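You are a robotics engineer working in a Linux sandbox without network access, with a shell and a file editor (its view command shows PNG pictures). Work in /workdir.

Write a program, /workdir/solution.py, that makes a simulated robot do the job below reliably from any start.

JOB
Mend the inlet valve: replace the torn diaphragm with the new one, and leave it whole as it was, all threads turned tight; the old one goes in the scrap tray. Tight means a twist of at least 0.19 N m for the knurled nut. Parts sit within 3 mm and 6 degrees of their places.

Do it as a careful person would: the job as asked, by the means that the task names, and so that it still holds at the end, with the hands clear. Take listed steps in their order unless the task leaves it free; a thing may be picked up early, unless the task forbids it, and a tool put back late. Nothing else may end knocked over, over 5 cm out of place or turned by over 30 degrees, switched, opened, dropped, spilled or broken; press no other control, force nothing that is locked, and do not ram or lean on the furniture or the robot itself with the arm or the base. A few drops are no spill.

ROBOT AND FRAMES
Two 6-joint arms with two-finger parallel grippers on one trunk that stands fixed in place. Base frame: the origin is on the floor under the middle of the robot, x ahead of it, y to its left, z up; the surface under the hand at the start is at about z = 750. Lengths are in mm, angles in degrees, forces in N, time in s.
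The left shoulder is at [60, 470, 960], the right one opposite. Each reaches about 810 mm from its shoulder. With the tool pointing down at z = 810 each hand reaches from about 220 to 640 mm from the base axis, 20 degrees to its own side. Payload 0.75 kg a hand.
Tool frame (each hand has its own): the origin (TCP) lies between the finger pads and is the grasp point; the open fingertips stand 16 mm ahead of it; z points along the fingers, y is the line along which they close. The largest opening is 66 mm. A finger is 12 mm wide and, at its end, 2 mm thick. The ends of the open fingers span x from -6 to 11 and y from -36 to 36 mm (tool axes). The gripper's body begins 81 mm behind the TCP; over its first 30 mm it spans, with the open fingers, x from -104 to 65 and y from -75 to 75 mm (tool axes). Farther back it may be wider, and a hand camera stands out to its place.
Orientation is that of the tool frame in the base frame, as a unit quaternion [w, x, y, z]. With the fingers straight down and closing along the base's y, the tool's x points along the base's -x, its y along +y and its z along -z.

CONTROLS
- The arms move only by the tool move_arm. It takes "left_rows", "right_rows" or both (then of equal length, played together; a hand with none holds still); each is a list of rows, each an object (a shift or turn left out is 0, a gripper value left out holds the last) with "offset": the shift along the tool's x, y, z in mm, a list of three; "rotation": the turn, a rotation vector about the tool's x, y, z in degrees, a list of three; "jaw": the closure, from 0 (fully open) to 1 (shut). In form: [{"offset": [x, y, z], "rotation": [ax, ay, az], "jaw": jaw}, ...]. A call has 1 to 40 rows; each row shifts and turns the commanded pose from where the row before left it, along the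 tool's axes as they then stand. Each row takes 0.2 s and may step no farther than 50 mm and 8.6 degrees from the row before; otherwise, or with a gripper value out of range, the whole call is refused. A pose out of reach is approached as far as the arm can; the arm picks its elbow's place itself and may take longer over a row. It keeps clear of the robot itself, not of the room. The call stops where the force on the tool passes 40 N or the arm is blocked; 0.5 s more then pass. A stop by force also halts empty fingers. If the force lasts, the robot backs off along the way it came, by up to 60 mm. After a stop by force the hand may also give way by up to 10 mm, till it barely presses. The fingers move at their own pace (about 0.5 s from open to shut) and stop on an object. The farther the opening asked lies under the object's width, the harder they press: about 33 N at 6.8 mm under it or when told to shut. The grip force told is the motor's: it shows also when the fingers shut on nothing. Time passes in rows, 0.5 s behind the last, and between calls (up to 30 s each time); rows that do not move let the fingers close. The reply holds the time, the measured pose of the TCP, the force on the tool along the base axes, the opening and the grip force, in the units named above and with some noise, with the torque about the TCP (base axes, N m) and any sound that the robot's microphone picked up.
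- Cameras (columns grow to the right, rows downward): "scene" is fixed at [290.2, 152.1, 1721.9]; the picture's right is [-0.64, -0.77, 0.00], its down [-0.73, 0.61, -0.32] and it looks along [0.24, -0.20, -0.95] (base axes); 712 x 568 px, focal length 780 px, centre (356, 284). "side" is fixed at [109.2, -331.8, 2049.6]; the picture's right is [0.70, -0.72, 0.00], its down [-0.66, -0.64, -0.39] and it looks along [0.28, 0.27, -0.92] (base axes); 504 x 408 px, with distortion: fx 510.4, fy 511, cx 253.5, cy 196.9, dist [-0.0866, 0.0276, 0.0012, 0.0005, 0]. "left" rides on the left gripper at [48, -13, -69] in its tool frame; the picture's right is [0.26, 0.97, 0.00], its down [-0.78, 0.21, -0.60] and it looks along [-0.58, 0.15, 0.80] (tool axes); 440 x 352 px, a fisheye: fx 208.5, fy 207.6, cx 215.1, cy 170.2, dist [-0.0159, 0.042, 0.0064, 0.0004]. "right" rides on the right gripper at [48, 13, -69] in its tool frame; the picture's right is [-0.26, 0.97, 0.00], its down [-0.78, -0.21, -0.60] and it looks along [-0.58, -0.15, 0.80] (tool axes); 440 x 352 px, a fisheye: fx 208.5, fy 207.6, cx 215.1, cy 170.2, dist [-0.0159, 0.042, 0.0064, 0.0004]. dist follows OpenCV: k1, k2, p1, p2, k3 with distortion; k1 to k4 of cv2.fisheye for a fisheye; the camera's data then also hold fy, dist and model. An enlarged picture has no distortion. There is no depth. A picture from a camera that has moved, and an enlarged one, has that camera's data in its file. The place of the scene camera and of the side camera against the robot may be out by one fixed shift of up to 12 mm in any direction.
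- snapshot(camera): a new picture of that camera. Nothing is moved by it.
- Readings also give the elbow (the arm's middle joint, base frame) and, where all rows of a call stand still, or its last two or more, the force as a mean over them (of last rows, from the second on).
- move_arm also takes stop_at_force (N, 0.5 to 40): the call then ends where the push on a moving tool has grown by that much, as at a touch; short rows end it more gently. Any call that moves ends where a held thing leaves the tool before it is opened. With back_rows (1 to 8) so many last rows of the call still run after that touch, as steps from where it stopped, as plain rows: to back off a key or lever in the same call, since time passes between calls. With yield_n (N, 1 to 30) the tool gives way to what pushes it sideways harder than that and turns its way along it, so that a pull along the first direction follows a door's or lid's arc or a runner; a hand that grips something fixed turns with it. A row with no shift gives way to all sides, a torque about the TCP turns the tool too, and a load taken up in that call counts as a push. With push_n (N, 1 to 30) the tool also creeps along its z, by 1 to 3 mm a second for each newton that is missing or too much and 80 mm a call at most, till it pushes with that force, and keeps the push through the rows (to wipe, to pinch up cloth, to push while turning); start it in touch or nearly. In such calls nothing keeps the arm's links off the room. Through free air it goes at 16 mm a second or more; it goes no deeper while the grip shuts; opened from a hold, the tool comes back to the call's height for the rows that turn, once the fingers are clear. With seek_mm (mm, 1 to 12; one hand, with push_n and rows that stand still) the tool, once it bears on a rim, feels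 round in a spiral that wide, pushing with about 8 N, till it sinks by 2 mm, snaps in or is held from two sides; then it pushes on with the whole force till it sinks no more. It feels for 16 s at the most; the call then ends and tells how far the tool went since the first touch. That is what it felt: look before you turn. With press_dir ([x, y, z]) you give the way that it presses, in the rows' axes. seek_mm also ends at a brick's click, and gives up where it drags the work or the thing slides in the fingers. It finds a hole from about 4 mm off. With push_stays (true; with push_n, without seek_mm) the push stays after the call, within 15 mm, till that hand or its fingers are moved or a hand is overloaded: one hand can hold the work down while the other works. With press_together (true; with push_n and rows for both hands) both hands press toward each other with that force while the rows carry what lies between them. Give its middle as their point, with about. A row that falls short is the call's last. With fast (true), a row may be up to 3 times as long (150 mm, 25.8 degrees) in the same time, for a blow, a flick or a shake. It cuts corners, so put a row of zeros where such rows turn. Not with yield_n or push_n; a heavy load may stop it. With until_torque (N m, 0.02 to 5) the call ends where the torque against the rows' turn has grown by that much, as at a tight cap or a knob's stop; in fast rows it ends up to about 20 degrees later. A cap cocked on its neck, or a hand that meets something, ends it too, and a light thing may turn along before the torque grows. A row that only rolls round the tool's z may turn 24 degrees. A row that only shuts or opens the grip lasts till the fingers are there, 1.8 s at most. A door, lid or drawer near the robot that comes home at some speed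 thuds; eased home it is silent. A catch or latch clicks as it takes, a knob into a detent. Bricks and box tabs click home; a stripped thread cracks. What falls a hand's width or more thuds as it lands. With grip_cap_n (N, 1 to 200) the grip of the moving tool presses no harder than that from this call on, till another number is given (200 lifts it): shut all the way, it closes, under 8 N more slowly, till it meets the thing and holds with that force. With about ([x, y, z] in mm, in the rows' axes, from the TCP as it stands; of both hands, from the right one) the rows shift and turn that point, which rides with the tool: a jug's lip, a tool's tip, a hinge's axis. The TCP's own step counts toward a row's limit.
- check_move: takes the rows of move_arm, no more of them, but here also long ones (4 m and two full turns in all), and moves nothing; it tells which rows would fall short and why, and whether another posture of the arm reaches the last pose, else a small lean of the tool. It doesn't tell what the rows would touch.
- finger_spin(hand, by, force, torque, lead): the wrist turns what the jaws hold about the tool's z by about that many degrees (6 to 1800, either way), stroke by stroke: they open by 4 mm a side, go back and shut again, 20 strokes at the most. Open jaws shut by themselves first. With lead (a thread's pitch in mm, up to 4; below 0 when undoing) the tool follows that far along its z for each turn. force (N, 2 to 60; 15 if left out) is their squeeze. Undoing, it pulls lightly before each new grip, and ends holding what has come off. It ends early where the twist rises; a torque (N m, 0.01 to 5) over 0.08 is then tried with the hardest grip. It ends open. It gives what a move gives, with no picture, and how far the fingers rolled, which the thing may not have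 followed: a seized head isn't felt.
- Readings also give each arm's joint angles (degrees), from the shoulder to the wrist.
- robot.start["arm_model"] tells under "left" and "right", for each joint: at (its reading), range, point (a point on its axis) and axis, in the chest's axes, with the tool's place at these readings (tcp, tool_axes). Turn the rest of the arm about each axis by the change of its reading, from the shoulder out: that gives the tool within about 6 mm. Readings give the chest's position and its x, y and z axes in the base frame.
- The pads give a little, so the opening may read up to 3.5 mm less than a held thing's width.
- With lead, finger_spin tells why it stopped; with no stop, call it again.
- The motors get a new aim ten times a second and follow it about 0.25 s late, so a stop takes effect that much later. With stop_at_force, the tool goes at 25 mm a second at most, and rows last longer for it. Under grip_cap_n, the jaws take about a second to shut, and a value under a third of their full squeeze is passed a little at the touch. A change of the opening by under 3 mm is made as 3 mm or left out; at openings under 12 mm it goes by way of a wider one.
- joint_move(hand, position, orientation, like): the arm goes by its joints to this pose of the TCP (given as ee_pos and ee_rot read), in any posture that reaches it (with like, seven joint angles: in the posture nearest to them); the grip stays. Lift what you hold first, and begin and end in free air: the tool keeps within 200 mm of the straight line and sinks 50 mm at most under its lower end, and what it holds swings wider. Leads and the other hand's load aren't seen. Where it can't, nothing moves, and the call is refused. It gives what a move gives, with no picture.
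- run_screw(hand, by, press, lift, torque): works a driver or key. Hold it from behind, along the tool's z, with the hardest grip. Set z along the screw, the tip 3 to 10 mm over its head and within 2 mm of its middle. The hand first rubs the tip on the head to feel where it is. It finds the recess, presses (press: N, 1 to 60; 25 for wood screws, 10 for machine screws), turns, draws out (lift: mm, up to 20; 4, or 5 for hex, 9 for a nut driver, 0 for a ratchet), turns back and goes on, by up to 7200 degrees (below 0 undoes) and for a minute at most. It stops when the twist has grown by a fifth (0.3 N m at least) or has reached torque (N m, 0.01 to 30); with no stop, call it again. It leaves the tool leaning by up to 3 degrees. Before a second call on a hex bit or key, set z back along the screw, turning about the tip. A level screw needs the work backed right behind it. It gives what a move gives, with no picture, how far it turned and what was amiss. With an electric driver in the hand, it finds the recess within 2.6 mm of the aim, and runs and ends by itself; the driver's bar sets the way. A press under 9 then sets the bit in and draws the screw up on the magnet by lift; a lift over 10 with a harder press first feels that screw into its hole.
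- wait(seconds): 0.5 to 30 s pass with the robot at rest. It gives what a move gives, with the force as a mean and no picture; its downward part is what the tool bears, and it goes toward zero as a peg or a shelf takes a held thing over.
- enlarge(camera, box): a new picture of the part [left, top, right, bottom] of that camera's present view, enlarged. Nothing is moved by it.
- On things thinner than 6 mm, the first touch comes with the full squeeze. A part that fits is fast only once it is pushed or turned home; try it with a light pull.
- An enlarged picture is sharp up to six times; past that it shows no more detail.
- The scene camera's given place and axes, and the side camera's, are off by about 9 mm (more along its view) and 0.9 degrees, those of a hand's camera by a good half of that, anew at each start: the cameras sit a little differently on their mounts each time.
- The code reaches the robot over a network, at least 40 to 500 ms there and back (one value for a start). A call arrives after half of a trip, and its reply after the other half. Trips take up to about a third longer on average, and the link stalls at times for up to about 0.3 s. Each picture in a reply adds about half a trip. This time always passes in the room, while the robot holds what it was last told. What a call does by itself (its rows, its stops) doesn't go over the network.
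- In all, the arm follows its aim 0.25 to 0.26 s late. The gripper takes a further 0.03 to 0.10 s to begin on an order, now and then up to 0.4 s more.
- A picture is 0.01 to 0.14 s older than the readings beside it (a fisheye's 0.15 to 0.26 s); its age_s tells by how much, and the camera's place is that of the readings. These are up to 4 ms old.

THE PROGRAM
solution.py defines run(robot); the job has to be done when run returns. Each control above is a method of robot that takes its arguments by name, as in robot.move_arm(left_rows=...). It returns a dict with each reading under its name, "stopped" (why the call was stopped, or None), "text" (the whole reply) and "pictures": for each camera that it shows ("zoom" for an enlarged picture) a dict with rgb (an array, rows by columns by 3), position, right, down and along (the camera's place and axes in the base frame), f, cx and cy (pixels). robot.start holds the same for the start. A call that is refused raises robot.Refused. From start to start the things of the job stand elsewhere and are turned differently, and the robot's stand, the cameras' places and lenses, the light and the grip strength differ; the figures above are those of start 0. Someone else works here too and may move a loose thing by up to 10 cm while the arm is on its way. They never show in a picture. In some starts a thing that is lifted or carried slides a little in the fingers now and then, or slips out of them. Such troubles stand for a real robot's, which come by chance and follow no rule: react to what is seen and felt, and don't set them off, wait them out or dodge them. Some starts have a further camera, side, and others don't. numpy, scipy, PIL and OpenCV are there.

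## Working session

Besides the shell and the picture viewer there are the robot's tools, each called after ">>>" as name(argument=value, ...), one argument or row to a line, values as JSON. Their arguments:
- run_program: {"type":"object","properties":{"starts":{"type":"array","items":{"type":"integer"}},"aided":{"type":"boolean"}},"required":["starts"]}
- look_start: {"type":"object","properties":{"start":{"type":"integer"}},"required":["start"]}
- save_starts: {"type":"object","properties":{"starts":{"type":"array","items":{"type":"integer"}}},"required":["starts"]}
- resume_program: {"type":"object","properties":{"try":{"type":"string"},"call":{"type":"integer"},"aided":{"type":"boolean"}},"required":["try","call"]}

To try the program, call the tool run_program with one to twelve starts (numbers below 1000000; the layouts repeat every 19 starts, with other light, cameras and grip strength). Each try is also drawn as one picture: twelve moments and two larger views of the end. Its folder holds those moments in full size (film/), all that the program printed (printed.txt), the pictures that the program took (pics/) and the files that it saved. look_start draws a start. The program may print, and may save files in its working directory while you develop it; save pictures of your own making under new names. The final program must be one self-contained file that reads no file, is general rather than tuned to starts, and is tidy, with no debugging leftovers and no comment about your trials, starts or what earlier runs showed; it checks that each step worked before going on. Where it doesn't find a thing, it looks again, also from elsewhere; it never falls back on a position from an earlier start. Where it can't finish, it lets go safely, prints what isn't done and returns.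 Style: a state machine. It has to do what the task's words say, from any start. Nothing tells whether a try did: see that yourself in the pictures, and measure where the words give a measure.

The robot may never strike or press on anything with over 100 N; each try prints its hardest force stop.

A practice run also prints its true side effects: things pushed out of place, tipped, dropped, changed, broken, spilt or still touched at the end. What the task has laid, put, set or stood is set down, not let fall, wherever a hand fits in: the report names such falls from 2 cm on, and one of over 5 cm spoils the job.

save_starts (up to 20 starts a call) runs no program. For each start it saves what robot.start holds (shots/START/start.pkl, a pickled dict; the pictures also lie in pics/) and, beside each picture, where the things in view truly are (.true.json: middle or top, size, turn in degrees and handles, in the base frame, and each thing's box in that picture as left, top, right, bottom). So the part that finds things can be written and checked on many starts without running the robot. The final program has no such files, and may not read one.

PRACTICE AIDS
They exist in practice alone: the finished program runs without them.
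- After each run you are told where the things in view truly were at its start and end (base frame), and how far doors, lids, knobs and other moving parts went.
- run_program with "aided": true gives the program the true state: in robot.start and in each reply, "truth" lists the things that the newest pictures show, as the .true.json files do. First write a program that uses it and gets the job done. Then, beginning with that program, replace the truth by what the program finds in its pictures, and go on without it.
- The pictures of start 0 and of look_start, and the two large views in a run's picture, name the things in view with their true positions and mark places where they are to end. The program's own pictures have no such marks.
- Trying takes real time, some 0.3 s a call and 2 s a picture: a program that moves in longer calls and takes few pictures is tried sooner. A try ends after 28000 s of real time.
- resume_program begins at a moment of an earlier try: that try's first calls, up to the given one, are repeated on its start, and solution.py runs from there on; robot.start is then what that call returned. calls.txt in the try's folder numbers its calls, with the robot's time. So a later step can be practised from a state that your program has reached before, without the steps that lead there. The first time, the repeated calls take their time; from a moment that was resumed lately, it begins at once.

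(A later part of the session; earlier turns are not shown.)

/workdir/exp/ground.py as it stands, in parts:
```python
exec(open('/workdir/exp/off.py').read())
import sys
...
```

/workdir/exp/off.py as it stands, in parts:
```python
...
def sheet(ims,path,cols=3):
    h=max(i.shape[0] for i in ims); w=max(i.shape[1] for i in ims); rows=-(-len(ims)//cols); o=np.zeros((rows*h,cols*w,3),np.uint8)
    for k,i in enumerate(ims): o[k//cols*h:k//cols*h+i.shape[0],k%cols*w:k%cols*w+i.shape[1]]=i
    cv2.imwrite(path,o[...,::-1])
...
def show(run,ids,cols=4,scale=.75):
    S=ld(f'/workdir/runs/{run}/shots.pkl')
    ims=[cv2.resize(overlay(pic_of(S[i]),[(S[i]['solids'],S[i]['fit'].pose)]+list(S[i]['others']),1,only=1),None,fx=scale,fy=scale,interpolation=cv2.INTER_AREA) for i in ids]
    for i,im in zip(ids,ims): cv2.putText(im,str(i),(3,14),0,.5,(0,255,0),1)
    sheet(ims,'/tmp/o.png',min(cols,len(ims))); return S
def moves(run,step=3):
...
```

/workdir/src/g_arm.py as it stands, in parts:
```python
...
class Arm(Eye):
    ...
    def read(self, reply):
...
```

View /workdir/runs/058_start139/film.png

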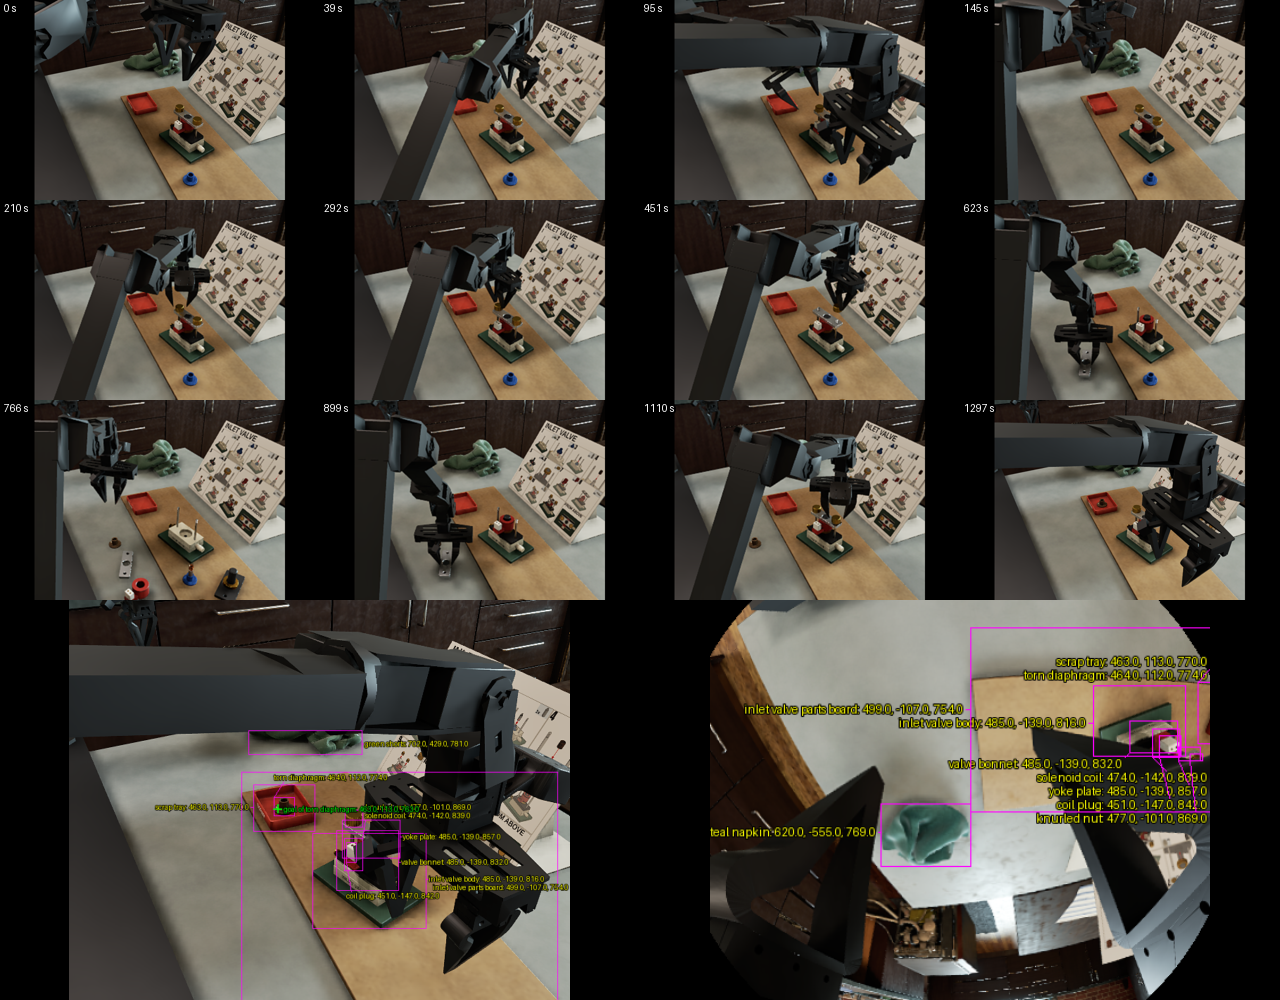

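```bash
cd /workdir; awk '$2>395 && $2<470' runs/058_start139/calls.txt | tr '\n' ';'; echo; ls runs/058_start139/pics | grep png | awk -F_ '$1>285 && $1<345' | tr '\n' ' '; cat src/g_arm.py
```

```text
254 395.1 s move_arm;255 396.3 s move_arm;256 399.5 s move_arm;257 399.6 s enlarge;258 400.9 s move_arm;259 401.7 s move_arm;260 402.5 s move_arm;261 403.4 s move_arm;262 406.6 s move_arm;263 407.4 s move_arm;264 408.6 s move_arm;265 409.8 s move_arm;266 413.2 s move_arm;267 413.2 s enlarge;268 414.6 s move_arm;269 415.3 s move_arm;270 416.1 s move_arm;271 417.1 s move_arm;272 420.3 s move_arm;273 421.1 s move_arm;274 422.1 s move_arm;275 423.2 s move_arm;276 426.4 s move_arm;277 426.5 s enlarge;278 427.8 s move_arm;279 428.6 s move_arm;280 429.6 s move_arm;281 432.7 s move_arm;282 433.7 s move_arm;283 434.7 s move_arm;284 435.9 s move_arm;285 439.1 s move_arm;286 439.1 s enlarge;287 440.4 s move_arm;288 441.4 s move_arm;289 444.6 s move_arm;290 448.1 s move_arm;291 449.3 s move_arm;292 449.4 s enlarge;293 450.4 s move_arm;294 451.2 s joint_move;295 457.2 s move_arm;296 459.2 s move_arm;297 459.3 s enlarge;298 460.5 s move_arm;299 461.5 s move_arm;300 462.5 s move_arm;301 463.3 s move_arm;302 464.2 s move_arm;303 465.3 s move_arm;304 467.1 s move_arm;305 467.2 s enlarge;306 469.4 s move_arm;
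293_zoom.png 304_zoom.png 314_zoom.png 324_zoom.png 330_zoom.png 336_zoom.png 344_zoom.png 

# ---------------------------------------------------------------- one arm

FULL_OPENING = 66.0
DOWN = turn(y=np.pi)
# How far each joint's command leads it against friction, and how quickly its sag under weight is learnt.
FRICTION = np.radians([0.14, 0.8, 0.28, 0.22, 0.22, 0.2])
SAG_GAIN = np.array([0.1, 0.7, 0.6, 0.2, 0.2, 0.1])
STIRRED = np.radians([0.04, 0.06, 0.06, 0.1, 0.1, 0.15])
STIFFNESS = np.array([1250, 6000, 4200, 1300, 3000, 170]) / DEG   # N mm for a radian


class Arm(Eye):
    """Moves one arm in true poses: the motors' readings plus the offsets that the survey has found."""

    def __init__(self, robot, side):
        super().__init__(robot, side)
        start = robot.start
        self.sign = 1 if side == 'left' else -1
        self.chain = Chain(start['arm_model'][side], rigid(np.transpose(start['chest axes']), start['chest position']))
        self.offsets = np.zeros(6)
        self.read(start)
        self.told_mount = self.mount = inv(self.tool) @ camera_pose(self.lens)
        self.aim = self.angles.copy()
        self.aim_known = False
        self.sag, self.friction = np.radians([0, -0.6, -0.2, 0, 0, 0]), FRICTION.copy()

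    def read(self, reply):
        side = self.name
        w, x, y, z = reply[side + '_ee_rot']
        self.angles = np.radians(np.array(reply[side + '_joint angles'])[JOINTS])
        self.sharpen(rigid(Rotation.from_quat([x, y, z, w]).as_matrix(), reply[side + '_ee_pos']), 0.05 * DEG)
        self.opening = reply[side + '_opening']
        self.force = np.array(reply.get(side + '_mean force', reply[side + '_wrist_force']))
        self.moment = np.array(reply[side + '_moment'])
        return reply

    def sharpen(self, told, doubt):
        """Correct the joint angles, which are known within doubt, by a reading of the tool's pose."""
        pose, slopes, _ = self.chain.solve(self.angles)
        weights = 1 / np.array([0.1, 0.1, 0.1, 0.001, 0.001, 0.001])
        matrix = np.vstack([slopes * weights[:, None], np.eye(6) / doubt])
        wanted = np.r_[pose_gap(pose, told) * weights, np.zeros(6)]
        self.angles = self.angles + np.linalg.lstsq(matrix, wanted, rcond=None)[0]

    @property
    def tool(self):
        return self.chain.pose(self.angles + self.offsets)

    @property
    def camera(self):
        return self.tool @ self.mount

    def angles_for(self, pose):
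        """The readings at which the tool truly has this pose."""
        angles = self.chain.angles(pose)
        if angles is None:
            raise Trouble(f'a pose is out of the {self.name} arm\'s reach')
        angles -= self.offsets
        return np.r_[angles[:5], wrap(angles[5])]

    def reaches(self, pose, elbow, wrist=20.0, roll=165.0):
        """Whether the arm can take a pose in its usual posture. The least bends and the greatest roll are in degrees."""
        angles = self.chain.angles(pose)
        if angles is None:
            return False
        angles = wrap(angles - self.offsets) / DEG
        return np.all(angles > [-165, -98, elbow, -100, wrist, -roll]) and np.all(angles < [165, 66, 165, 100, 121, roll])

    def eased(self, pose):
        """The pose, with the fingers leant outward as far as it takes to keep the elbow bent."""
        axis = unit(np.cross(pose[:3, 3] - self.chain.shoulder, [0, 0, 1]))
        for lean in np.arange(0, 45, 3) * DEG:
            leant = rigid(turn(*axis * lean)[:3, :3] @ pose[:3, :3], pose[:3, 3])
            if self.reaches(leant, 30, 8, 181):
                return leant
        return pose

    def rolled(self, pose, roll):
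        """The pose, turned about the tool's axis till the last joint reads roll."""
        return self.chain.pose(np.r_[self.angles_for(pose)[:5], roll] + self.offsets)

    def play(self, aims, jaw=None, free=True, **options):
        """Command a list of joint angles, one row each. Gives the reason for a stop, or None."""
        if np.any(np.array(aims) < self.chain.range[:, 0]) or np.any(np.array(aims) > self.chain.range[:, 1]):
            raise Trouble(f'a pose is beyond the {self.name} arm\'s joints')
        before, trend = self.angles, aims[-1] - ([self.aim] + list(aims))[max(len(aims) - 4, 0)]
        for first in range(0, len(aims), 40):
            batch = [self.aim] + list(aims[first:first + 40])
            poses = [self.chain.pose(aim) for aim in batch]
            steps = [to_vector(inv(a) @ b) for a, b in zip(poses, poses[1:])]
            steps = [np.r_[np.zeros(5), self.chain.roll_way * (b[5] - a[5])] if np.array_equal(a[:5], b[:5]) else step
                     for a, b, step in zip(batch, batch[1:], steps)]
            rows = [{'offset': step[:3].tolist(), 'rotation': np.degrees(step[3:]).tolist()} for step in steps]
            if jaw is not None:
                rows[0]['jaw'] = float(np.clip(1 - jaw / FULL_OPENING, 0, 1))
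            reply = self.read(self.robot.move_arm(**{self.name + '_rows': rows}, **options))
            self.aim = batch[-1].copy()
            if reply['stopped']:
                self.lose_aim()
                if 'left the tool' in reply['stopped']:
                    raise Trouble(f'something has slipped out of the {self.name} hand')
                return reply['stopped']
        if free and self.aim_known:
            self.learn(self.angles - before, trend)
        return None

    def learn(self, went, trend):
        """A joint that has just moved in free air shows the lead it needs; one that stuck shows a bound."""
        way = np.sign(went)
        moved = (np.abs(went) > STIRRED) & (went * trend > 0)
        load = self.aim - self.angles - self.sag
        error = np.where(moved, load - way * self.friction, load - np.clip(load, -self.friction, self.friction))
        self.sag = self.sag + SAG_GAIN * error
        more = 0.12 * error * np.where(moved, way, np.sign(load))
        self.friction = np.clip(self.friction + more, 0.5 * FRICTION, 1.8 * FRICTION)

    def lose_aim(self):
        """After a stop the command lies near the tool, but it is not told where."""
        self.aim, self.aim_known = self.angles.copy(), False

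    def fix_aim(self):
        """Rows add up small errors. In free air, make the command known again by giving it outright."""
        pose = self.chain.pose(self.aim)
        x, y, z, w = Rotation.from_matrix(pose[:3, :3]).as_quat()
        try:
            self.read(self.robot.joint_move(hand=self.name, position=pose[:3, 3].tolist(), orientation=[w, x, y, z],
                                            like=np.insert(np.degrees(self.aim), 2, 0.0).tolist()))
            self.aim_known = True
        except self.robot.Refused:
            pass

    def open_to(self, opening, **options):
        return self.play([self.aim], jaw=opening, free=False, **options)

    def roll_to(self, angle, pace=23.5, **options):
        """Turn the last joint alone."""
        count = max(1, int(np.ceil(abs(angle - self.aim[5]) / (pace * DEG))))
        return self.play([np.r_[self.aim[:5], a] for a in np.linspace(self.aim[5], angle, count + 1)[1:]], free=False, **options)

    def line(self, end, pace=20.0, swing=6.0):
        """Joint angles along the straight way from the present command to the command end."""
        start, goal = self.chain.pose(self.aim), self.chain.pose(end)
        gap = pose_gap(start, goal)
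        count = int(max(1, np.ceil(np.linalg.norm(gap[:3]) / pace), np.ceil(np.linalg.norm(gap[3:]) / (swing * DEG))))
        aims = []
        for part in np.arange(1, count) / count:
            near = self.aim + part * (end - self.aim)
            pose = rigid(turn(*gap[3:] * part)[:3, :3] @ start[:3, :3], start[:3, 3] + gap[:3] * part)
            found = self.chain.angles(pose, near)
            aims.append(near if found is None else found)
        return aims + [end]

    def swing_to(self, end, jaw=None, pace=35.0):
        """Go by the joints to the command end, easing in and out and not dipping on the way."""
        start = self.aim
        poses = [self.chain.pose(start + part * (end - start)) for part in np.linspace(0, 1, 9)]
        gaps = np.array([pose_gap(a, b) for a, b in zip(poses, poses[1:])])
        need = max(np.linalg.norm(gaps[:, :3], axis=1).max() / pace, np.linalg.norm(gaps[:, 3:], axis=1).max() / (7.5 * DEG))
        speeds = np.r_[0.35, 0.7, np.ones(max(int(np.ceil(8 * need - 2.1)), 0)), 0.7, 0.35]
        aims = []
        for part in np.cumsum(speeds) / speeds.sum():
            aim = start + part * (end - start)
            pose = self.chain.pose(aim)
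            dip = poses[0][2, 3] + part * (poses[-1][2, 3] - poses[0][2, 3]) - pose[2, 3]
            raised = self.chain.angles(shift(z=dip) @ pose, aim) if dip > 1 else None
            aims.append(aim if raised is None else raised)
        return self.play(aims, jaw)

    def lead(self, goal):
        """The command that brings each joint to goal against its friction and its sag."""
        way = goal - self.angles
        held = np.clip(self.aim - goal - self.sag, -0.5 * self.friction, 0.5 * self.friction)
        return goal + self.sag + np.where(np.abs(way) > STIRRED, np.sign(way) * self.friction, held)

    def step_to(self, pose, pace=20.0, jaw=None, **options):
        """Go straight to a true pose."""
        return self.play(self.line(self.lead(self.angles_for(pose)), pace), jaw, **options)

    def travel(self, pose, jaw=None):
        """Go through free air to a true pose."""
        goal = self.angles_for(pose)
        self.fix_aim()
        stop = self.swing_to(self.lead(goal), jaw)
        if stop:
            raise Trouble(f'the {self.name} arm was stopped on its way: {stop}')

    def rise(self, height, pace=12.0):
        """Go straight up to a height."""
        pose = self.tool
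        if height > pose[2, 3] + 1:
            self.step_to(self.eased(shift(z=height - pose[2, 3]) @ pose), pace)

    def relax(self):
        """Stay, without pressing on anything."""
        self.play(self.line(self.angles + self.sag, 8.0, 3.0), free=False)

    def settle(self, pose, across=0.7, height=1.5, tries=11):
        """The joints stick and slip, so step towards a pose again and again. Gives the gap that is left."""
        for number in range(tries):
            gap = pose_gap(self.tool, pose) / max(0.7 + 0.12 * number, 1)
            if np.hypot(*gap[:2]) < across and abs(gap[2]) < height and np.linalg.norm(gap[3:]) < 1.5 * DEG:
                break
            if self.step_to(pose, 8.0):
                break
        return pose_gap(self.tool, pose)[:3]

    def swung(self, angles, height):
        """The joint angles with the shoulder alone turned till the tool is at a height."""
        angles = angles.copy()
        for _ in range(2):
            pose, slopes, _ = self.chain.solve(angles + self.offsets)
            angles[1] += (height - pose[2, 3]) / slopes[2, 1]
        return angles

    def poise(self, pose, gap, across, tries=9):
        """Hover over a pose where a dip of the shoulder alone will lead to it."""
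        hover = self.swung(self.angles_for(pose), pose[2, 3] + gap)
        for number in range(tries):
            miss = pose_gap(self.chain.pose(self.swung(self.angles, pose[2, 3]) + self.offsets), pose)
            level = abs(self.tool[2, 3] - pose[2, 3] - gap) < 0.5 * gap
            if level and np.hypot(*miss[:2]) < across * (1 + 0.1 * number) and np.linalg.norm(miss[3:]) < 1.5 * DEG:
                break
            if self.play(self.line(self.lead(hover), 8.0)):
                break

    def dip(self, height):
        """Go down a few millimetres by the shoulder alone, which keeps the other joints from slipping."""
        start, end = self.angles + self.sag, self.swung(self.angles, height) + self.sag
        lead = np.sign(end - start) * self.friction
        self.play([start] + list(np.linspace(start + 0.6 * lead, end + lead, 5)), free=False)
        if self.tool[2, 3] > height + 1.5 and self.aim_known:
            self.play(list(np.linspace(self.aim, self.aim + self.swung(self.angles, height) - self.angles, 4)[1:]), free=False)

    def sink(self, pose, stride=9.0, lag=5.0):
        """Go down to a pose in strides, but no farther than where something bears the tool. Gives the height left."""
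        above = self.tool[2, 3] - pose[2, 3]
        for height in np.linspace(above, 0, max(int(np.ceil(above / stride)), 1) + 1)[1:]:
            stop = self.step_to(shift(z=height) @ pose, 4.0, free=False)
            if stop or self.tool[2, 3] - pose[2, 3] - height > lag:
                break
        return self.tool[2, 3] - pose[2, 3]

    def shove(self, force, lever, twist):
        """Push with a force (N) that acts at lever from the TCP, and turn by twist about the upright."""
        slopes = self.chain.solve(self.angles + self.offsets)[1]
        way = np.linalg.solve(slopes, np.r_[unit(force[:2]), np.zeros(4)])
        bend = slopes.T @ np.r_[force, 0, 0, np.cross(lever, force)[2]] / STIFFNESS
        end = self.angles + self.sag + np.clip(way / (0.05 * DEG), -1, 1) * self.friction + bend
        end += np.linalg.solve(slopes, np.r_[np.zeros(5), twist])
        return self.play(self.line(end, 6.0, 2.0), free=False)

    def note_pose(self, picture):
        self.sharpen(camera_pose(picture) @ inv(self.told_mount), 0.15 * DEG)

    def own_parts(self):
        return [(finger_solids(max(self.opening, 0.0)), inv(self.mount))]
```

```bash
cd /workdir; grep -n -E "snapshot|enlarge" runs/058_start139/calls.txt | awk '{print $1,$2,$4}' | sed 's/^[0-9]*://' | awk '$2>440 && $2<640' | tr '\n' ';'; echo; ls runs/058_start139/pics | grep png | awk -F_ '$1>320 && $1<480' | tr '\n' ' '; cat src/e_eyes.py
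```

```text
292 449.4 enlarge;297 459.3 enlarge;305 467.2 enlarge;310 475.0 enlarge;312 476.2 enlarge;322 488.4 snapshot;323 488.5 enlarge;326 493.5 snapshot;327 493.7 enlarge;328 494.0 enlarge;329 494.3 enlarge;330 494.6 enlarge;333 502.0 snapshot;334 502.2 enlarge;335 502.5 enlarge;341 510.2 snapshot;342 510.4 enlarge;345 515.3 snapshot;346 515.5 enlarge;347 515.8 enlarge;348 516.0 enlarge;349 516.3 enlarge;352 523.7 snapshot;353 523.9 enlarge;359 531.7 snapshot;360 531.9 enlarge;363 536.8 snapshot;364 537.0 enlarge;365 537.3 enlarge;366 537.5 enlarge;367 537.8 enlarge;370 545.3 snapshot;371 545.5 enlarge;377 553.3 snapshot;378 553.5 enlarge;381 558.3 snapshot;382 558.5 enlarge;383 558.8 enlarge;384 559.1 enlarge;385 559.3 enlarge;388 566.8 snapshot;389 567.0 enlarge;395 574.8 snapshot;396 575.0 enlarge;399 579.8 snapshot;400 580.0 enlarge;401 580.3 enlarge;402 580.5 enlarge;403 580.8 enlarge;406 585.6 snapshot;407 585.8 enlarge;410 590.9 enlarge;413 598.4 enlarge;417 606.6 enlarge;419 607.8 enlarge;424 615.4 enlarge;429 621.6 enlarge;436 628.6 enlarge;441 634.7 enlarge;443 636.0 enlarge;
324_zoom.png 330_zoom.png 336_zoom.png 344_zoom.png 349_zoom.png 352_zoom.png 362_right.png 363_zoom.png 366_right.png 367_zoom.png 368_zoom.png 369_zoom.png 370_zoom.png 374_right.png 375_zoom.png 376_zoom.png 382_right.png 383_zoom.png 386_right.png 387_zoom.png 388_zoom.png 389_zoom.png 390_zoom.png 393_right.png 394_zoom.png 401_right.png 402_zoom.png 405_right.png 406_zoom.png 407_zoom.png 408_zoom.png 409_zoom.png 412_right.png 413_zoom.png 419_right.png 420_zoom.png 423_right.png 424_zoom.png 425_zoom.png 426_zoom.png 427_zoom.png 431_right.png 432_zoom.png 438_right.png 439_zoom.png 442_right.png 443_zoom.png 444_zoom.png 445_zoom.png 446_zoom.png 449_right.png 450_zoom.png 454_zoom.png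 457_zoom.png 461_zoom.png 463_zoom.png 468_zoom.png 473_zoom.png 

# ---------------------------------------------------------------- cameras, and searching their pictures

TONE_SCALE = np.float32([0.45, 0.14, 0.2])
EDGE_WEIGHT = 3.0


def camera_pose(picture):
    axes = np.transpose([picture['right'], picture['down'], picture['along']])
    return rigid(Rotation.from_matrix(axes).as_matrix(), picture['position'])


def camera_pixels(picture, points):
    """Where points, given in a camera's frame, lie in its plain picture."""
    side = np.maximum(np.hypot(points[..., 0], points[..., 1]), 1e-6)
    terms = picture.get('dist', np.zeros(4))
    if picture.get('model') == 'fisheye':
        angle = np.arctan2(side, points[..., 2])
        radius = angle * (1 + sum(k * angle ** (2 * n + 2) for n, k in enumerate(terms)))
    else:
        slope = np.minimum(side / np.maximum(points[..., 2], 1e-3), 1.5)
        radius = slope * (1 + terms[0] * slope ** 2 + terms[1] * slope ** 4)
    focal = np.array([picture['f'], picture.get('fy', picture['f'])])
    return points[..., :2] * (radius / side)[..., None] * focal + [picture['cx'] - 0.5, picture['cy'] - 0.5]


def template(solids, pose, eye, pitch):
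    """Points on and just round a model, and the features that they show on wood and on the bare table."""
    corners = apply(pose, corners_of(solids))
    middle = corners.mean(0)
    rim = int(np.linalg.norm(corners - middle, axis=1).max() / pitch) + 5
    right = unit(np.cross(middle - eye, [0.8, 0.6, 0.0]))
    down = unit(np.cross(middle - eye, right))
    line = np.arange(-rim, rim + 1) * pitch
    rays = unit(middle - eye + line[:, None, None] * right + line[None, :, None] * down)
    far, stuff = (a.reshape(rays.shape[:2]) for a in cast([(solids, shift(*-eye) @ pose)], rays.reshape(-1, 3)))
    hit = np.isfinite(far)
    depth = np.where(hit, far, cv2.erode(np.minimum(far, 1e6), np.ones((7, 7))))
    edge = cv2.morphologyEx(np.uint8(stuff), cv2.MORPH_GRADIENT, np.ones((3, 3))) > 0
    chosen = np.random.default_rng(0).permutation(np.argwhere(depth < 1e6))[:260]
    chosen = tuple(chosen.T)
    features = [np.c_[STUFF_MEAN[np.where(hit, stuff, STUFF_NAMES.index(ground))[chosen]] / TONE_SCALE,
                      0.8 * EDGE_WEIGHT * edge[chosen]] for ground in ('wood', 'table')]
    return eye + rays[chosen] * depth[chosen][:, None], np.float32(features).transpose(1, 2, 0)


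class Snapshot:
    """A camera's whole picture, in which things are looked up by their places in the room."""

    def __init__(self, picture, camera):
        self.picture, self.camera = picture, camera

    def features(self, blur):
        """Each pixel's tone, and how much of an edge lies near it."""
        tone = log_colour(cv2.GaussianBlur(np.float32(self.picture['rgb']), (0, 0), blur)) / TONE_SCALE
        step = np.sum(np.square(cv2.morphologyEx(tone, cv2.MORPH_GRADIENT, np.ones((2 * int(blur + 1) + 1,) * 2))), axis=2)
        return np.dstack([tone, EDGE_WEIGHT * step / (step + 0.5)])

    def layer(self, image, xs, ys, height):
        """What an image of this picture's size holds on a level grid; zero out of view."""
        grid = np.dstack(np.broadcast_arrays(xs[:, None], ys[None], height))
        pixels = np.float32(camera_pixels(self.picture, apply(inv(self.camera), grid)))
        return cv2.remap(image, pixels[..., 0], pixels[..., 1], cv2.INTER_LINEAR)

    def likeness(self, solids, around, reach, yaws, pitch):
        """How much the picture looks like the model, for each turn and each level shift from the pose around."""
        eye, origin = self.camera[:3, 3], around[:3, 3]
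        features = self.features(max(0.4 * pitch * self.picture['f'] / np.linalg.norm(origin - eye), 0.6))
        templates = [template(solids, around @ turn(z=yaw), eye, pitch) for yaw in yaws]
        cells = [np.rint((points - origin) / pitch).astype(int) for points, _ in templates]
        steps, rim = int(reach / pitch), np.abs(np.vstack(cells)[:, :2]).max()
        line = np.arange(-steps - rim, steps + rim + 1) * pitch
        layers = {level: self.layer(features, origin[0] + line, origin[1] + line, origin[2] + level * pitch)
                  for level in np.unique(np.vstack(cells)[:, 2])}
        energies = {level: np.sum(np.square(layer), axis=2) for level, layer in layers.items()}
        scores = []
        for places, (_, wanted) in zip(cells, templates):
            wanted = wanted - wanted.mean(0)
            total = energy = agreement = 0
            for (row, column, level), weights in zip(places, wanted):
                window = np.s_[rim + row:rim + row + 2 * steps + 1, rim + column:rim + column + 2 * steps + 1]
                seen = np.ascontiguousarray(layers[level][window])
                total, energy = total + seen, energy + energies[level][window]
                agreement = agreement + seen.reshape(-1, 4) @ weights
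            variance = energy.ravel() - np.sum(np.square(total), axis=2).ravel() / len(places)
            score = 2 * agreement / (variance[:, None] + np.sum(np.square(wanted), axis=(0, 1)))
            scores.append(score.max(1).reshape(energy.shape))
        return np.array(scores)

    def likely_poses(self, solids, around, reach, swing, count=4):
        """The scores and poses, on the level of around and within reach (mm) and swing (degrees) of it, of the best matches."""
        size = radius_of(solids)
        pitch, step = float(np.clip(size / 13, 2.5, 8)), float(np.clip(900 / size, 3, 15))
        yaws = np.linspace(-swing, swing, 2 * round(swing / step) + 1) * DEG
        scores = self.likeness(solids, around, reach, yaws, pitch)
        line = (np.arange(scores.shape[1]) - scores.shape[1] // 2) * pitch
        best = scores.max()
        for _ in range(count):
            which, row, column = np.unravel_index(np.argmax(scores), scores.shape)
            if scores[which, row, column] < max(0.15, 0.55 * best):
                return
            yield scores[which, row, column], shift(line[row], line[column]) @ around @ turn(z=yaws[which])
            near = np.hypot(line[:, None] - line[row], line[None] - line[column]) < min(size, 40)
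            scores[near & (np.abs(wrap(yaws - yaws[which])) < 50 * DEG)[:, None, None]] = -1


class Eye:
    """A camera that stays where it is."""

    def __init__(self, robot, name):
        picture = robot.start['pictures'][name]
        self.robot, self.name = robot, name
        self.lens = {key: value for key, value in picture.items() if key != 'rgb'}
        self.frame = np.array(picture['rgb'].shape[1::-1])
        self.view = None

    @property
    def camera(self):
        return camera_pose(self.lens)

    def own_parts(self):
        """What the camera sees of its bearer, as entries of a scene."""
        return []

    def note_pose(self, picture):
        """A fixed camera learns nothing from the pose that a picture tells."""

    def snapshot(self):
        picture = self.robot.snapshot(camera=self.name)['pictures'][self.name]
        self.note_pose(picture)
        return Snapshot(picture, self.camera)

    def zoom(self, points, margin=8):
        """Take a new, enlarged view that holds some points of the room."""
        pixels = camera_pixels(self.lens, apply(inv(self.camera), points))
        low = np.clip(pixels.min(0) - margin, 0, self.frame - 40)
        high = np.clip(pixels.max(0) + margin, low + 40, self.frame)
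        picture = self.robot.enlarge(camera=self.name, box=[int(v) for v in np.r_[low, high]])['pictures']['zoom']
        self.note_pose(picture)
        self.view = View(picture)
```

```bash
cd /workdir; cat > /tmp/a.py <<'E'
exec(open('/workdir/exp/off.py').read())
ims=[]
for n in ['349_zoom','352_zoom','363_zoom','367_zoom','375_zoom','450_zoom']:
    im=cv2.imread(f'/workdir/runs/058_start139/pics/{n}.png')[...,::-1].copy(); cv2.putText(im,n,(3,14),0,.5,(0,255,0),1); ims.append(im)
for n in ['945_zoom','948_zoom','944_right']:
    im=cv2.imread(f'/workdir/runs/058_start143/pics/{n}.png')[...,::-1].copy(); cv2.putText(im,n,(3,14),0,.5,(0,255,0),1); ims.append(im)
sheet(ims,'/tmp/o.png',3)
E
python3 -W ignore /tmp/a.py
```

```text
(no output)
```

View /tmp/o.png

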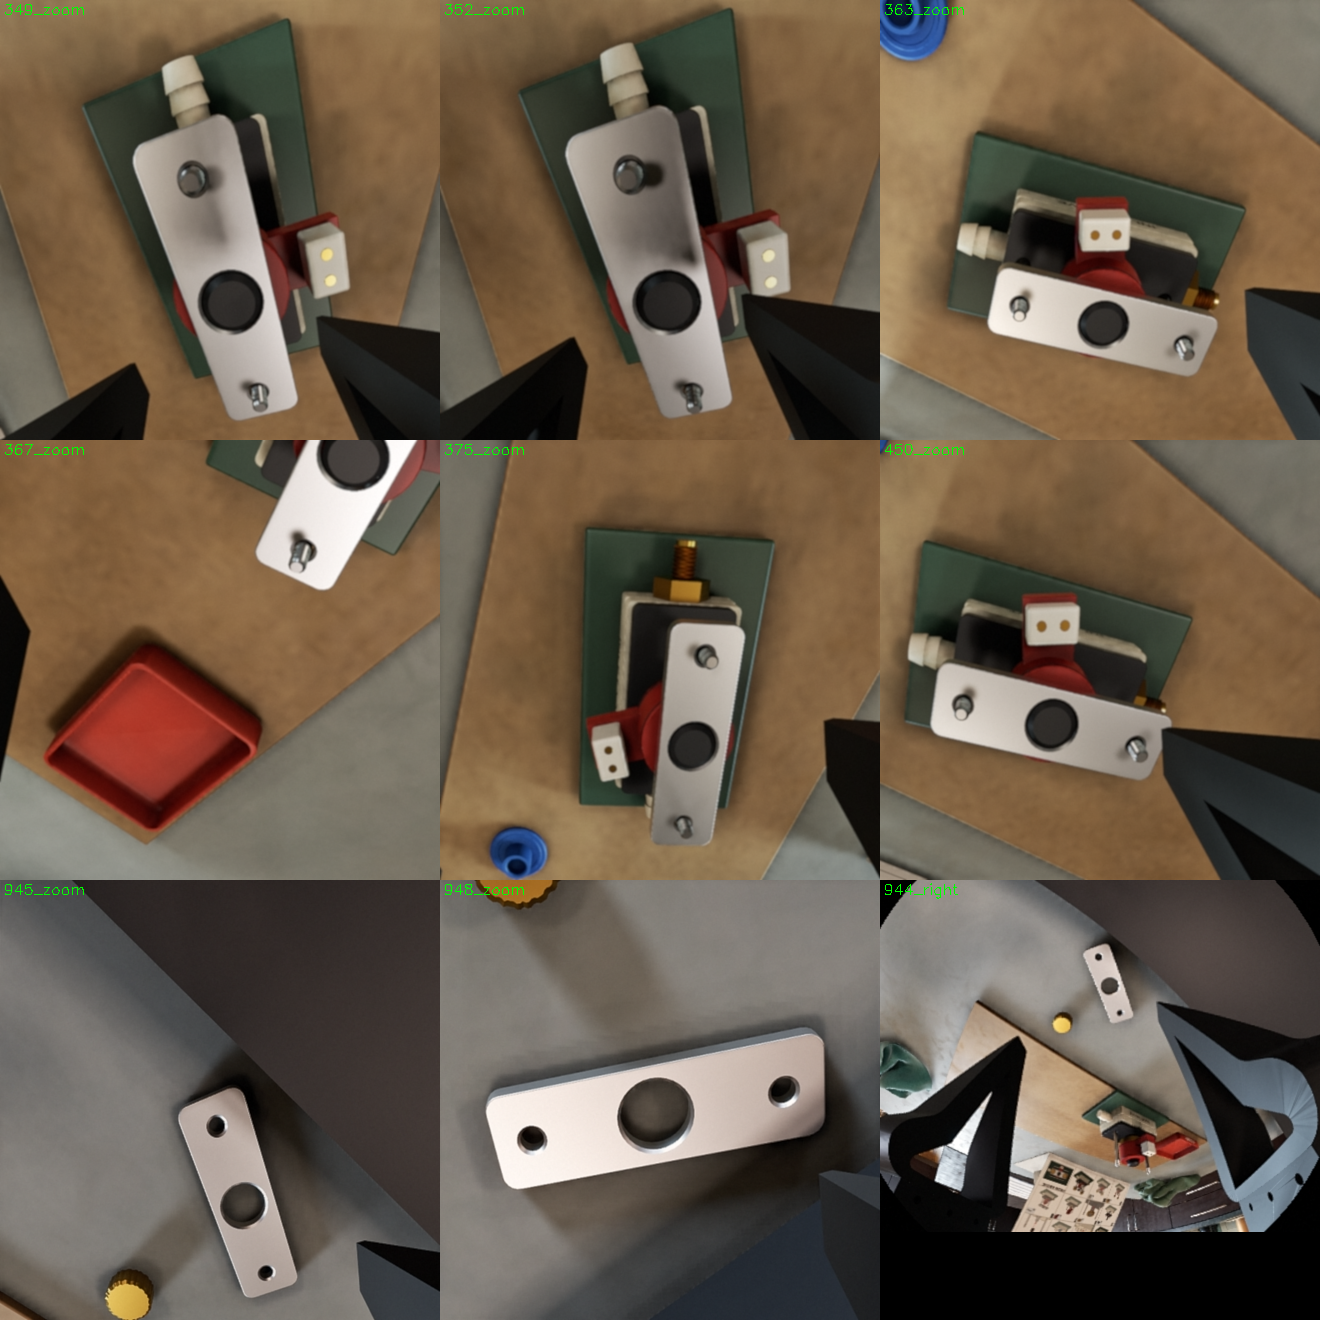

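```bash
cd /workdir; ls runs | tr '\n' ' ' | tail -c 1500; echo; ls runs/050_start124/*.pkl; cat exp/dev.py
```

```text
006_start4 006_start9 007_start4 008_start4 009_start4 010_start4 011_start4 012_start4 013_start4 014_start4 015_start10 015_start15 015_start16 015_start5 015_start7 016_start10 016_start16 016_start7 017_start4 018_start4 019_start4 020_start4 021_start4 022_start4 023_start4 024_start4 025_start4 026_start4 027_start4 028_start4 029_start4 030_start4 031_start4 032_start4 033_start4 034_start4 035_start4 036_start4 037_start0 037_start4 038_start0 038_start4 038_start7 039_start1 039_start16 039_start2 039_start3 039_start5 039_start7 039_start8 039_start9 040_start10 040_start11 040_start12 040_start14 040_start2 040_start7 041_start10 041_start13 041_start15 041_start17 041_start18 041_start6 042_start18 043_start100 043_start101 043_start102 043_start103 043_start104 043_start105 043_start106 043_start107 043_start108 043_start109 043_start110 043_start111 044_start101 045_start101 046_start105 046_start109 046_start112 046_start113 046_start114 046_start115 046_start116 046_start117 046_start118 046_start119 046_start120 046_start121 047_start114 048_start101 049_start101 050_start122 050_start123 050_start124 050_start125 050_start126 050_start127 050_start128 050_start129 050_start130 050_start131 050_start132 050_start133 051_start133 052_start133 053_start133 054_start133 055_start133 056_start123 057_start133 058_start134 058_start135 058_start136 058_start137 058_start138 058_start139 058_start140 058_start141 058_start142 058_start143 058_start144 058_start145 
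runs/050_start124/exams.pkl
runs/050_start124/log.pkl
runs/050_start124/overview89.pkl
runs/050_start124/s0000_find_valve.pkl
runs/050_start124/s0007_look_round.pkl
runs/050_start124/s0069_plan.pkl
runs/050_start124/s0113_bring_near.pkl
runs/050_start124/s0150_take_off_nuts.pkl
runs/050_start124/s0343_strip.pkl
runs/050_start124/s0427_move_plunger.pkl
runs/050_start124/s0460_take_out_old.pkl
runs/050_start124/s0488_build_up.pkl
runs/050_start124/s0660_run_nuts_down.pkl
runs/050_start124/s0842_line_up_coil.pkl
runs/050_start124/s0847_tighten.pkl
runs/050_start124/s0916_scrap_old.pkl
runs/050_start124/s0943_put_back.pkl
runs/050_start124/s0980_inspect.pkl
runs/050_start124/s0984_done.pkl
runs/050_start124/shots.pkl

import pickle, sys, time, traceback
np.set_printoptions(precision=2,suppress=True,linewidth=200)
U=np.array([1,1,1,DEG,DEG,DEG])
TRACE=[]; SHOTS=[]; LOG=[]; LAST={}; CUR={}
class Link:
    def __init__(s,robot,n=0): s.r=robot; s.n=n; s.start=robot.start; s.Refused=robot.Refused; s.last=robot.start; s.t=robot.start.get('t',0)
    def __getstate__(s): return {'n':s.n}
    def __setstate__(s,d): s.n=d['n']
    def __getattr__(s,k):
        if k.startswith('__') or k=='r': raise AttributeError(k)
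        def f(**kw):
            s.n+=1; s.last=getattr(s.r,k)(**kw); s.t=s.last.get('t',s.t)
            if s.last.get('stopped'): tr('  STOP',s.last['stopped'][:100])
            for ln in s.last.get('text','').splitlines():
                if any(w in ln for w in('thud','click','crack','sound','hear')): tr('  SOUND',ln[:80])
            return s.last
        return f
def reg():
    import types
    m=types.ModuleType(__name__); m.__dict__.update(globals()); sys.modules[__name__]=m
def tr(*a): TRACE.append('%4d '%CUR['link'].n+' '.join(str(x) for x in a))
def _wrap(cls,name,after=None,before=None):
    f=getattr(cls,name)
    def g(self,*a,**k):
        if before: before(self,*a,**k)
        r=f(self,*a,**k)
        if after: after(self,r,*a,**k)
        return r
    setattr(cls,name,g)
_fit=fit_model
def fit_model(view,solids,guess,prior,others=()):
    f=_fit(view,solids,guess,prior,others); LAST.update(solids=solids,prior=prior,others=others,fit=f,guess=guess); return f
_view=View.__init__
def _vi(self,picture): _view(self,picture); self.pic={**picture,'rgb':None}; self.jpg=cv2.imencode('.jpg',picture['rgb'],[1,95])[1]
View.__init__=_vi
def _keep(eye,nm,f,guess,prior):
    tr('  see#%d'%len(SHOTS),eye.name[0],nm,'%.2f n%d'%(f.share,f.count),(to_vector(inv(guess)@f.pose)/U).round(1))
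    SHOTS.append(dict(LAST,tag=nm,pic=eye.view.pic,jpg=eye.view.jpg,call=eye.robot.n,truth=eye.robot.last.get('truth'),cam=eye.camera,mount=getattr(eye,'mount',None),fit=f,guess=guess,prior=prior))
_wrap(Bench,'fit',lambda s,f,eye,thing,pose,doubt,*a,**k:_keep(eye,getattr(thing,'name','valve')+('@hand' if s.bearer(thing) is eye else ''),f,inv(eye.camera)@pose,doubt))
_wrap(Bench,'see_fingers',lambda s,r,arm:_keep(arm,'fingers',LAST['fit'],LAST['guess'],LAST['prior']))
_wrap(Arm,'settle',lambda s,r,*a,**k:tr('  settle',r.round(1)))
_wrap(Arm,'poise',lambda s,r,pose,*a,**k:tr('  poise',pose_gap(s.chain.pose(s.swung(s.angles,pose[2,3])+s.offsets),pose)[:2].round(1),'up %.1f'%(s.tool[2,3]-pose[2,3]),'elbow %.0f'%(s.angles[2]/DEG)))
_wrap(Arm,'dip',lambda s,r,h:tr('  dip lag %.1f'%(s.tool[2,3]-h),'F %.1f'%s.force[2]))
_wrap(Arm,'sink',lambda s,r,pose,*a,**k:tr('  sink left %.1f'%r,pose_gap(pose,s.tool)[:2].round(1),'F %.1f'%s.force[2]))
_wrap(Arm,'open_to',lambda s,r,o,**k:tr('  jaw',o,s.opening))
_wrap(Arm,'roll_to',lambda s,r,*a,**k:tr('  roll %.0f lag %.1f Mz %.2f op %.1f'%(s.angles[5]/DEG,(s.aim[5]-s.angles[5])/DEG,s.moment[2],s.opening)) if s.opening<30 else 0)
_wrap(Arm,'shove',lambda s,r,f,*a:tr('  shove',f.round(),s.tool[:3,3].round(1),s.force.round(),'yaw %.1f'%(yaw_of(s.tool)/DEG)))
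_wrap(Hand,'nut_height',lambda s,r,nut:tr('  height',None if r is None else round(r,1),'count %.1f'%(inv(nut.seat)@nut.local)[2,3]))
_wrap(Part,'judge_seat',lambda p,r:tr('  sits',r,LAST['miss']),lambda p:LAST.update(miss=(to_vector(inv(p.seat)@p.local)/U).round(1)))
_wrap(Hand,'coil_turn',lambda s,r:tr('  coil turn %.1f'%(yaw_of(s.bench.coil.local)/DEG)))
_wrap(Hand,'spring_shows',lambda s,r:tr('  spring_shows',r))
_wrap(Hand,'calibrate',lambda s,r:tr('CAL',s.arm.name,(s.arm.offsets/DEG).round(1),s.arm.mount[:3,3].round(1),'sag',(s.arm.sag/DEG).round(1)))
_wrap(Ground,'reserve',lambda s,r,p,*a:tr('  spot',p.name,r[:3,3].round()))
_wrap(Hand,'drag',lambda s,r,t:tr('  dragged',(to_vector(inv(t)@s.survey.valve)/U).round(1)),lambda s,t:tr('DRAG',s.survey.valve[:3,3].round(),t[:3,3].round()))
_wrap(Hand,'comes_free',lambda s,r:tr('  free',r))
_wrap(Hand,'twist',lambda s,r,*a:tr('  felt %.2f'%r))
for _n in('pick','set_down','insert','unscrew','run_down','twist','examine'):
    _wrap(Hand,_n,None,lambda s,p,*a,_n=_n,**k:tr(_n.upper(),s.arm.name,p.name,'t %.0f'%s.arm.robot.t))
def _ov(s,r): reg(); pickle.dump(r,open('overview%d.pkl'%CUR['link'].n,'wb'))
_wrap(Job,'overview',lambda s,r:_ov(s,r))
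_wrap(Hand,'scan',lambda s,r,p:_ov(s,r))
_wrap(Ground,'strays',lambda s,r,*a:CUR and tr('  strays',[p.round().tolist() for p in r]))
def at(job,state): job.state=state; return job
def _pose(p): return '%s lean %.0f yaw %.0f'%(p[:3,3].round(),lean_of(p)/DEG,yaw_of(p)/DEG)
EXAMS=[]
def _gs(s,r,snap,part,place): EXAMS.append(dict(part=part.name,place=place,guesses=r,first=[g.pose for g in r],views=[],call=CUR['link'].n,snap=snap,truth=CUR['link'].last.get('truth')))
_wrap(Bench,'guesses',_gs)
def _gt(g,r,view,cam,scenery):
    g.fits=getattr(g,'fits',[])+[LAST['fit']]
    e=EXAMS[-1] if EXAMS else None
    if e and g is e['guesses'][-1]:
        e['views'].append(dict(pic=view.pic,jpg=view.jpg,cam=cam,others=scenery))
        tr('  exam#%d'%(len(EXAMS)-1),'; '.join('%d/%.2f/L%.0f%s'%(g.merit,g.fits[-1].share,lean_of(g.pose)/DEG,'-'+g.pile[1].name[:2] if g.pile[1] else '') for g in sorted(e['guesses'],key=lambda g:-g.merit)[:3]))
_wrap(Guess,'test',_gt)
_wrap(Guess,'refined',lambda g,r,s:CUR and tr('  refined %d -> %d'%(g.merit,r.merit),_pose(r.pose)))
_wrap(Bench,'accept',lambda s,r,g:tr('FOUND',g.part.name,_pose(s.pose(g.part)),'on',getattr(g.part.host,'name',g.part.host and 'valve'),'%d %.2f'%(g.merit,g.trust)))
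_wrap(Hand,'best_pinch',lambda s,r,p:tr('  pinch',s.arm.name,'%.1f'%r[0],r[1] is not None and 'lean %.0f slant %.0f'%(lean_of(r[1]@DOWN)/DEG,lean_of(p.local@r[1]@DOWN)/DEG)))
_play=Arm.play
def _logged(self,aims,jaw=None,*a,**o):
    q0,a0=self.angles,self.aim; r=_play(self,aims,jaw,*a,**o); LOG.append((self.name,q0,a0,self.angles,self.aim,self.force,self.moment,len(aims),self.aim_known,self.robot.n)); return r
Arm.play=_logged
_print=print
def print(*a):
    _print(*a,'@%d'%CUR['link'].n if CUR else '')
    if CUR: tr('PRINT',*a)
def save(job,name):
    reg(); keep=job.setbacks; job.setbacks=None; eyes=job.cameras+[h.arm for h in job.hands]; views=[e.view for e in eyes]
    for e in eyes: e.view=None
    pickle.dump(job,open(name+'.pkl','wb')); job.setbacks=keep
    for e,v in zip(eyes,views): e.view=v
def dump():
    open('trace.txt','w').write('\n'.join(TRACE)+'\n'); reg(); pickle.dump(SHOTS,open('shots.pkl','wb')); pickle.dump(LOG,open('log.pkl','wb')); pickle.dump([{**e,'guesses':[dict(pose=g.pose,fits=getattr(g,'fits',[]),merit=g.merit,solids=g.pile[0]) for g in e['guesses']]} for e in EXAMS],open('exams.pkl','wb'))
def begin(robot):
    CUR['link']=Link(robot); return Job(CUR['link'])
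def load(robot,path):
    reg(); job=pickle.load(open(path,'rb')); link=CUR['link']=job.worker.arm.robot; link.__init__(robot,link.n); job.setbacks=(Trouble,robot.Refused)
    fresh=Bench(job.survey); b=job.bench
    if not hasattr(b,'ring'):
        b.ring=copy.copy(fresh.ring); b.ring.host=b.bonnet; b.stack=[b.new,b.bonnet,b.ring,b.coil,b.yoke]; b.parts=[b.ring,b.spring,b.plunger,b.old,b.new]+b.upper+[b.tray]
    for p,q in zip(job.bench.parts,fresh.parts):
        p.__dict__.setdefault('lost',False); p.__dict__.setdefault('origin',None)
        p.__dict__.update({k:v for k,v in q.__dict__.items() if k not in('host','local','lost','origin','seated')})
        p.holders=[job.bench.parts[fresh.parts.index(h)] if h in fresh.parts else h for h in q.holders]
    return job
def drive(job,until='done'):
    try:
        while job.state not in('done',until):
            tr('=== STATE',job.state,'t %.0f'%CUR['link'].t); save(job,'s%04d_%s'%(CUR['link'].n,job.state)); job.step(); dump()
        save(job,'s%04d_%s'%(CUR['link'].n,job.state))
        if job.state=='done': job.leave(); job.report()
    except Exception as e:
        tb=traceback.extract_tb(e.__traceback__); print('CRASH',repr(e)[:200],' < '.join('%s:%d'%(f.name,f.lineno) for f in tb[::-1]))
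    dump()
def spill(job,plan):
    """plan: list of (name, tilt deg about tool y, (dx,dy,dz)); lets the part fall on its first carry"""
    go=Hand.go
    def g(s,pose,jaw=None):
        part=s.bench.held_by(s.arm); arm=s.arm
        if part and plan and plan[0][0] in part.name and job.state!='recover' and lean_of(s.tool_for(part,DOWN))<10*DEG and not CUR.get('bringing'):
            _,tilt,d=plan.pop(0); arm.rise(s.cruising_height(),20.0)
            goal=shift(*d)@arm.tool
            ok=[goal@turn(z=z*DEG)@turn(y=tilt*DEG) for z in(0,30,-30,60,-60,90,-90,130,-130,180)]
            ok=[t for t in ok if arm.reaches(t,25) and np.all(np.abs(arm.angles_for(t)[3:5])<np.radians([120,115]))]
            arm.travel(ok[0] if ok else arm.eased(goal)); tr('SPILL',part.name,tilt,d,_pose(s.bench.pose(part)))
            arm.open_to(min(arm.opening+14,66)); arm.play([arm.aim]*3); arm.travel(arm.eased(goal)); arm.open_to(0); raise Trouble('spilt '+part.name)
        go(s,pose,jaw)
    Hand.go=g
    br=Job.bring
    def b(*a):
        CUR['bringing']=1
        try: br(*a)
        finally: CUR['bringing']=0
    Job.bring=b; globals()['TRIES']=5
    return job
def drill(job,plan):
    """spill each part from the ground, find it and stand it up"""
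    todo=[]; spill(job,todo)
    for item in plan:
        part=[p for p in job.bench.parts if item[0] in p.name][0]; todo[:]=[item]; job.state=job.interrupted='build_up'; t0=CUR['link'].n
        if part in job.bench.nuts: job.bench.parts[:2]=job.bench.parts[1::-1]
        try:
            try: job.use(job.worker).pick(part); job.worker.go(job.worker.arm.tool)
            except Trouble as t: tr('TROUBLE',t); job.state='recover'
            job.recover()
            for p in job.bench.lying():
                if p in(part,job.bench.plunger,job.bench.spring): job.bring(p,job.worker)
            print(item,'ok',_pose(part.local),'from',t0)
        except job.setbacks as t:
            print(item,'FAILED',t,'from',t0); job.leave()
        except Exception as e:
            tb=traceback.extract_tb(e.__traceback__); print('CRASH',repr(e)[:200],' < '.join('%s:%d'%(f.name,f.lineno) for f in tb[::-1])); break
        dump()
    job.leave(); job.worker.scan(job.survey.valve[:3,3]+[-60,-80,0]); dump()
def where(job,tag):
    l=CUR['link']
    for cam in [c.name for c in job.cameras]+['left','right']:
        r=l.snapshot(camera=cam)
        _print(tag,cam,[(t['name'],t.get('centre'),t.get('size')) for t in r.get('truth') or [] if 'spring' in t['name'] or 'bonnet' in t['name']])
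```

```bash
cd /workdir; for r in runs/04[0-9]_* runs/050_*; do f=$r/trace.txt; [ -f $f ] || continue; grep -q "not where it was" $f || continue; echo "$r: $(grep -E 'not where it was|FOUND' $f | grep -v -E 'FOUND (scrap)' | sed 's/  */ /g' | cut -c1-70 | tr '\n' ';' | cut -c1-420)"; done | cut -c6-
```

```text
040_start10:  579 PRINT build_up: the valve is not where it was; 629 PRINT build_up: the valve is not where it was; 643 PRINT build_up: the valve is not where it was; 693 PRINT build_up: the valve is not where it was; 705 PRINT build_up: the valve is not where it was; 716 PRINT build_up: the valve is not where it was;
040_start12:  923 PRINT scrap_old: the torn diaphragm is not where it was;
041_start13:  604 PRINT run_nuts_down: the knurled nut is not where it was;
043_start100:  666 PRINT run_nuts_down: the knurled nut is not where it was;
043_start103:  658 PRINT run_nuts_down: the knurled nut is not where it was;
046_start105:  115 FOUND new diaphragm [ 454. -207. 758.] lean 0 yaw -1 on None; 679 PRINT run_nuts_down: the valve is not where it was;
046_start114:  114 FOUND new diaphragm [ 485. -355. 759.] lean 0 yaw -4 on None; 862 PRINT scrap_old: the torn diaphragm is not where it was;1032 PRINT scrap_old: the torn diaphragm is not where it was;1203 PRINT scrap_old: the torn diaphragm is not where it was;1374 PRINT scrap_old: the torn diaphragm is not where it was;1541 PRINT scrap_old: the torn diaphragm is not where it was;1683 PRINT scrap_old: the torn diaphragm is not w
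047_start114:  862 PRINT scrap_old: the torn diaphragm is not where it was; 891 FOUND torn diaphragm [210. -34. 748.] lean 1 yaw 5 on None;
050_start122:  119 FOUND new diaphragm [ 443. -278. 762.] lean 157 yaw -175 on None ; 145 FOUND new diaphragm [ 445. -278. 758.] lean 22 yaw 2 on None 603 ; 772 PRINT run_nuts_down: the knurled nut is not where it was; 799 FOUND knurled nut [ 364. -359. 753.] lean 0 yaw -0 on None 267 0.;
050_start125:  116 FOUND new diaphragm [ 421. -156. 760.] lean 0 yaw -5 on None 708 ; 626 PRINT build_up: the yoke is not where it was; 653 FOUND yoke [272. 296. 752.] lean 1 yaw -60 on None 642 0.96; 858 PRINT run_nuts_down: the valve is not where it was;
050_start126:  115 FOUND new diaphragm [ 503. -264. 760.] lean 0 yaw -3 on None 765 ; 712 PRINT run_nuts_down: the knurled nut is not where it was; 739 FOUND knurled nut [ 618. -354. 752.] lean 1 yaw -0 on None 273 0.;
050_start127:  114 FOUND new diaphragm [ 488. -375. 760.] lean 0 yaw -2 on None 729 ; 353 FOUND yoke [ 470. -122. 854.] lean 0 yaw -115 on valve 434 0.95; 606 FOUND coil [ 526. -282. 760.] lean 0 yaw -121 on None 253 0.80; 681 PRINT run_nuts_down: the knurled nut is not where it was; 708 FOUND knurled nut [ 474. -382. 760.] lean 1 yaw -1 on None 201 0.;
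```

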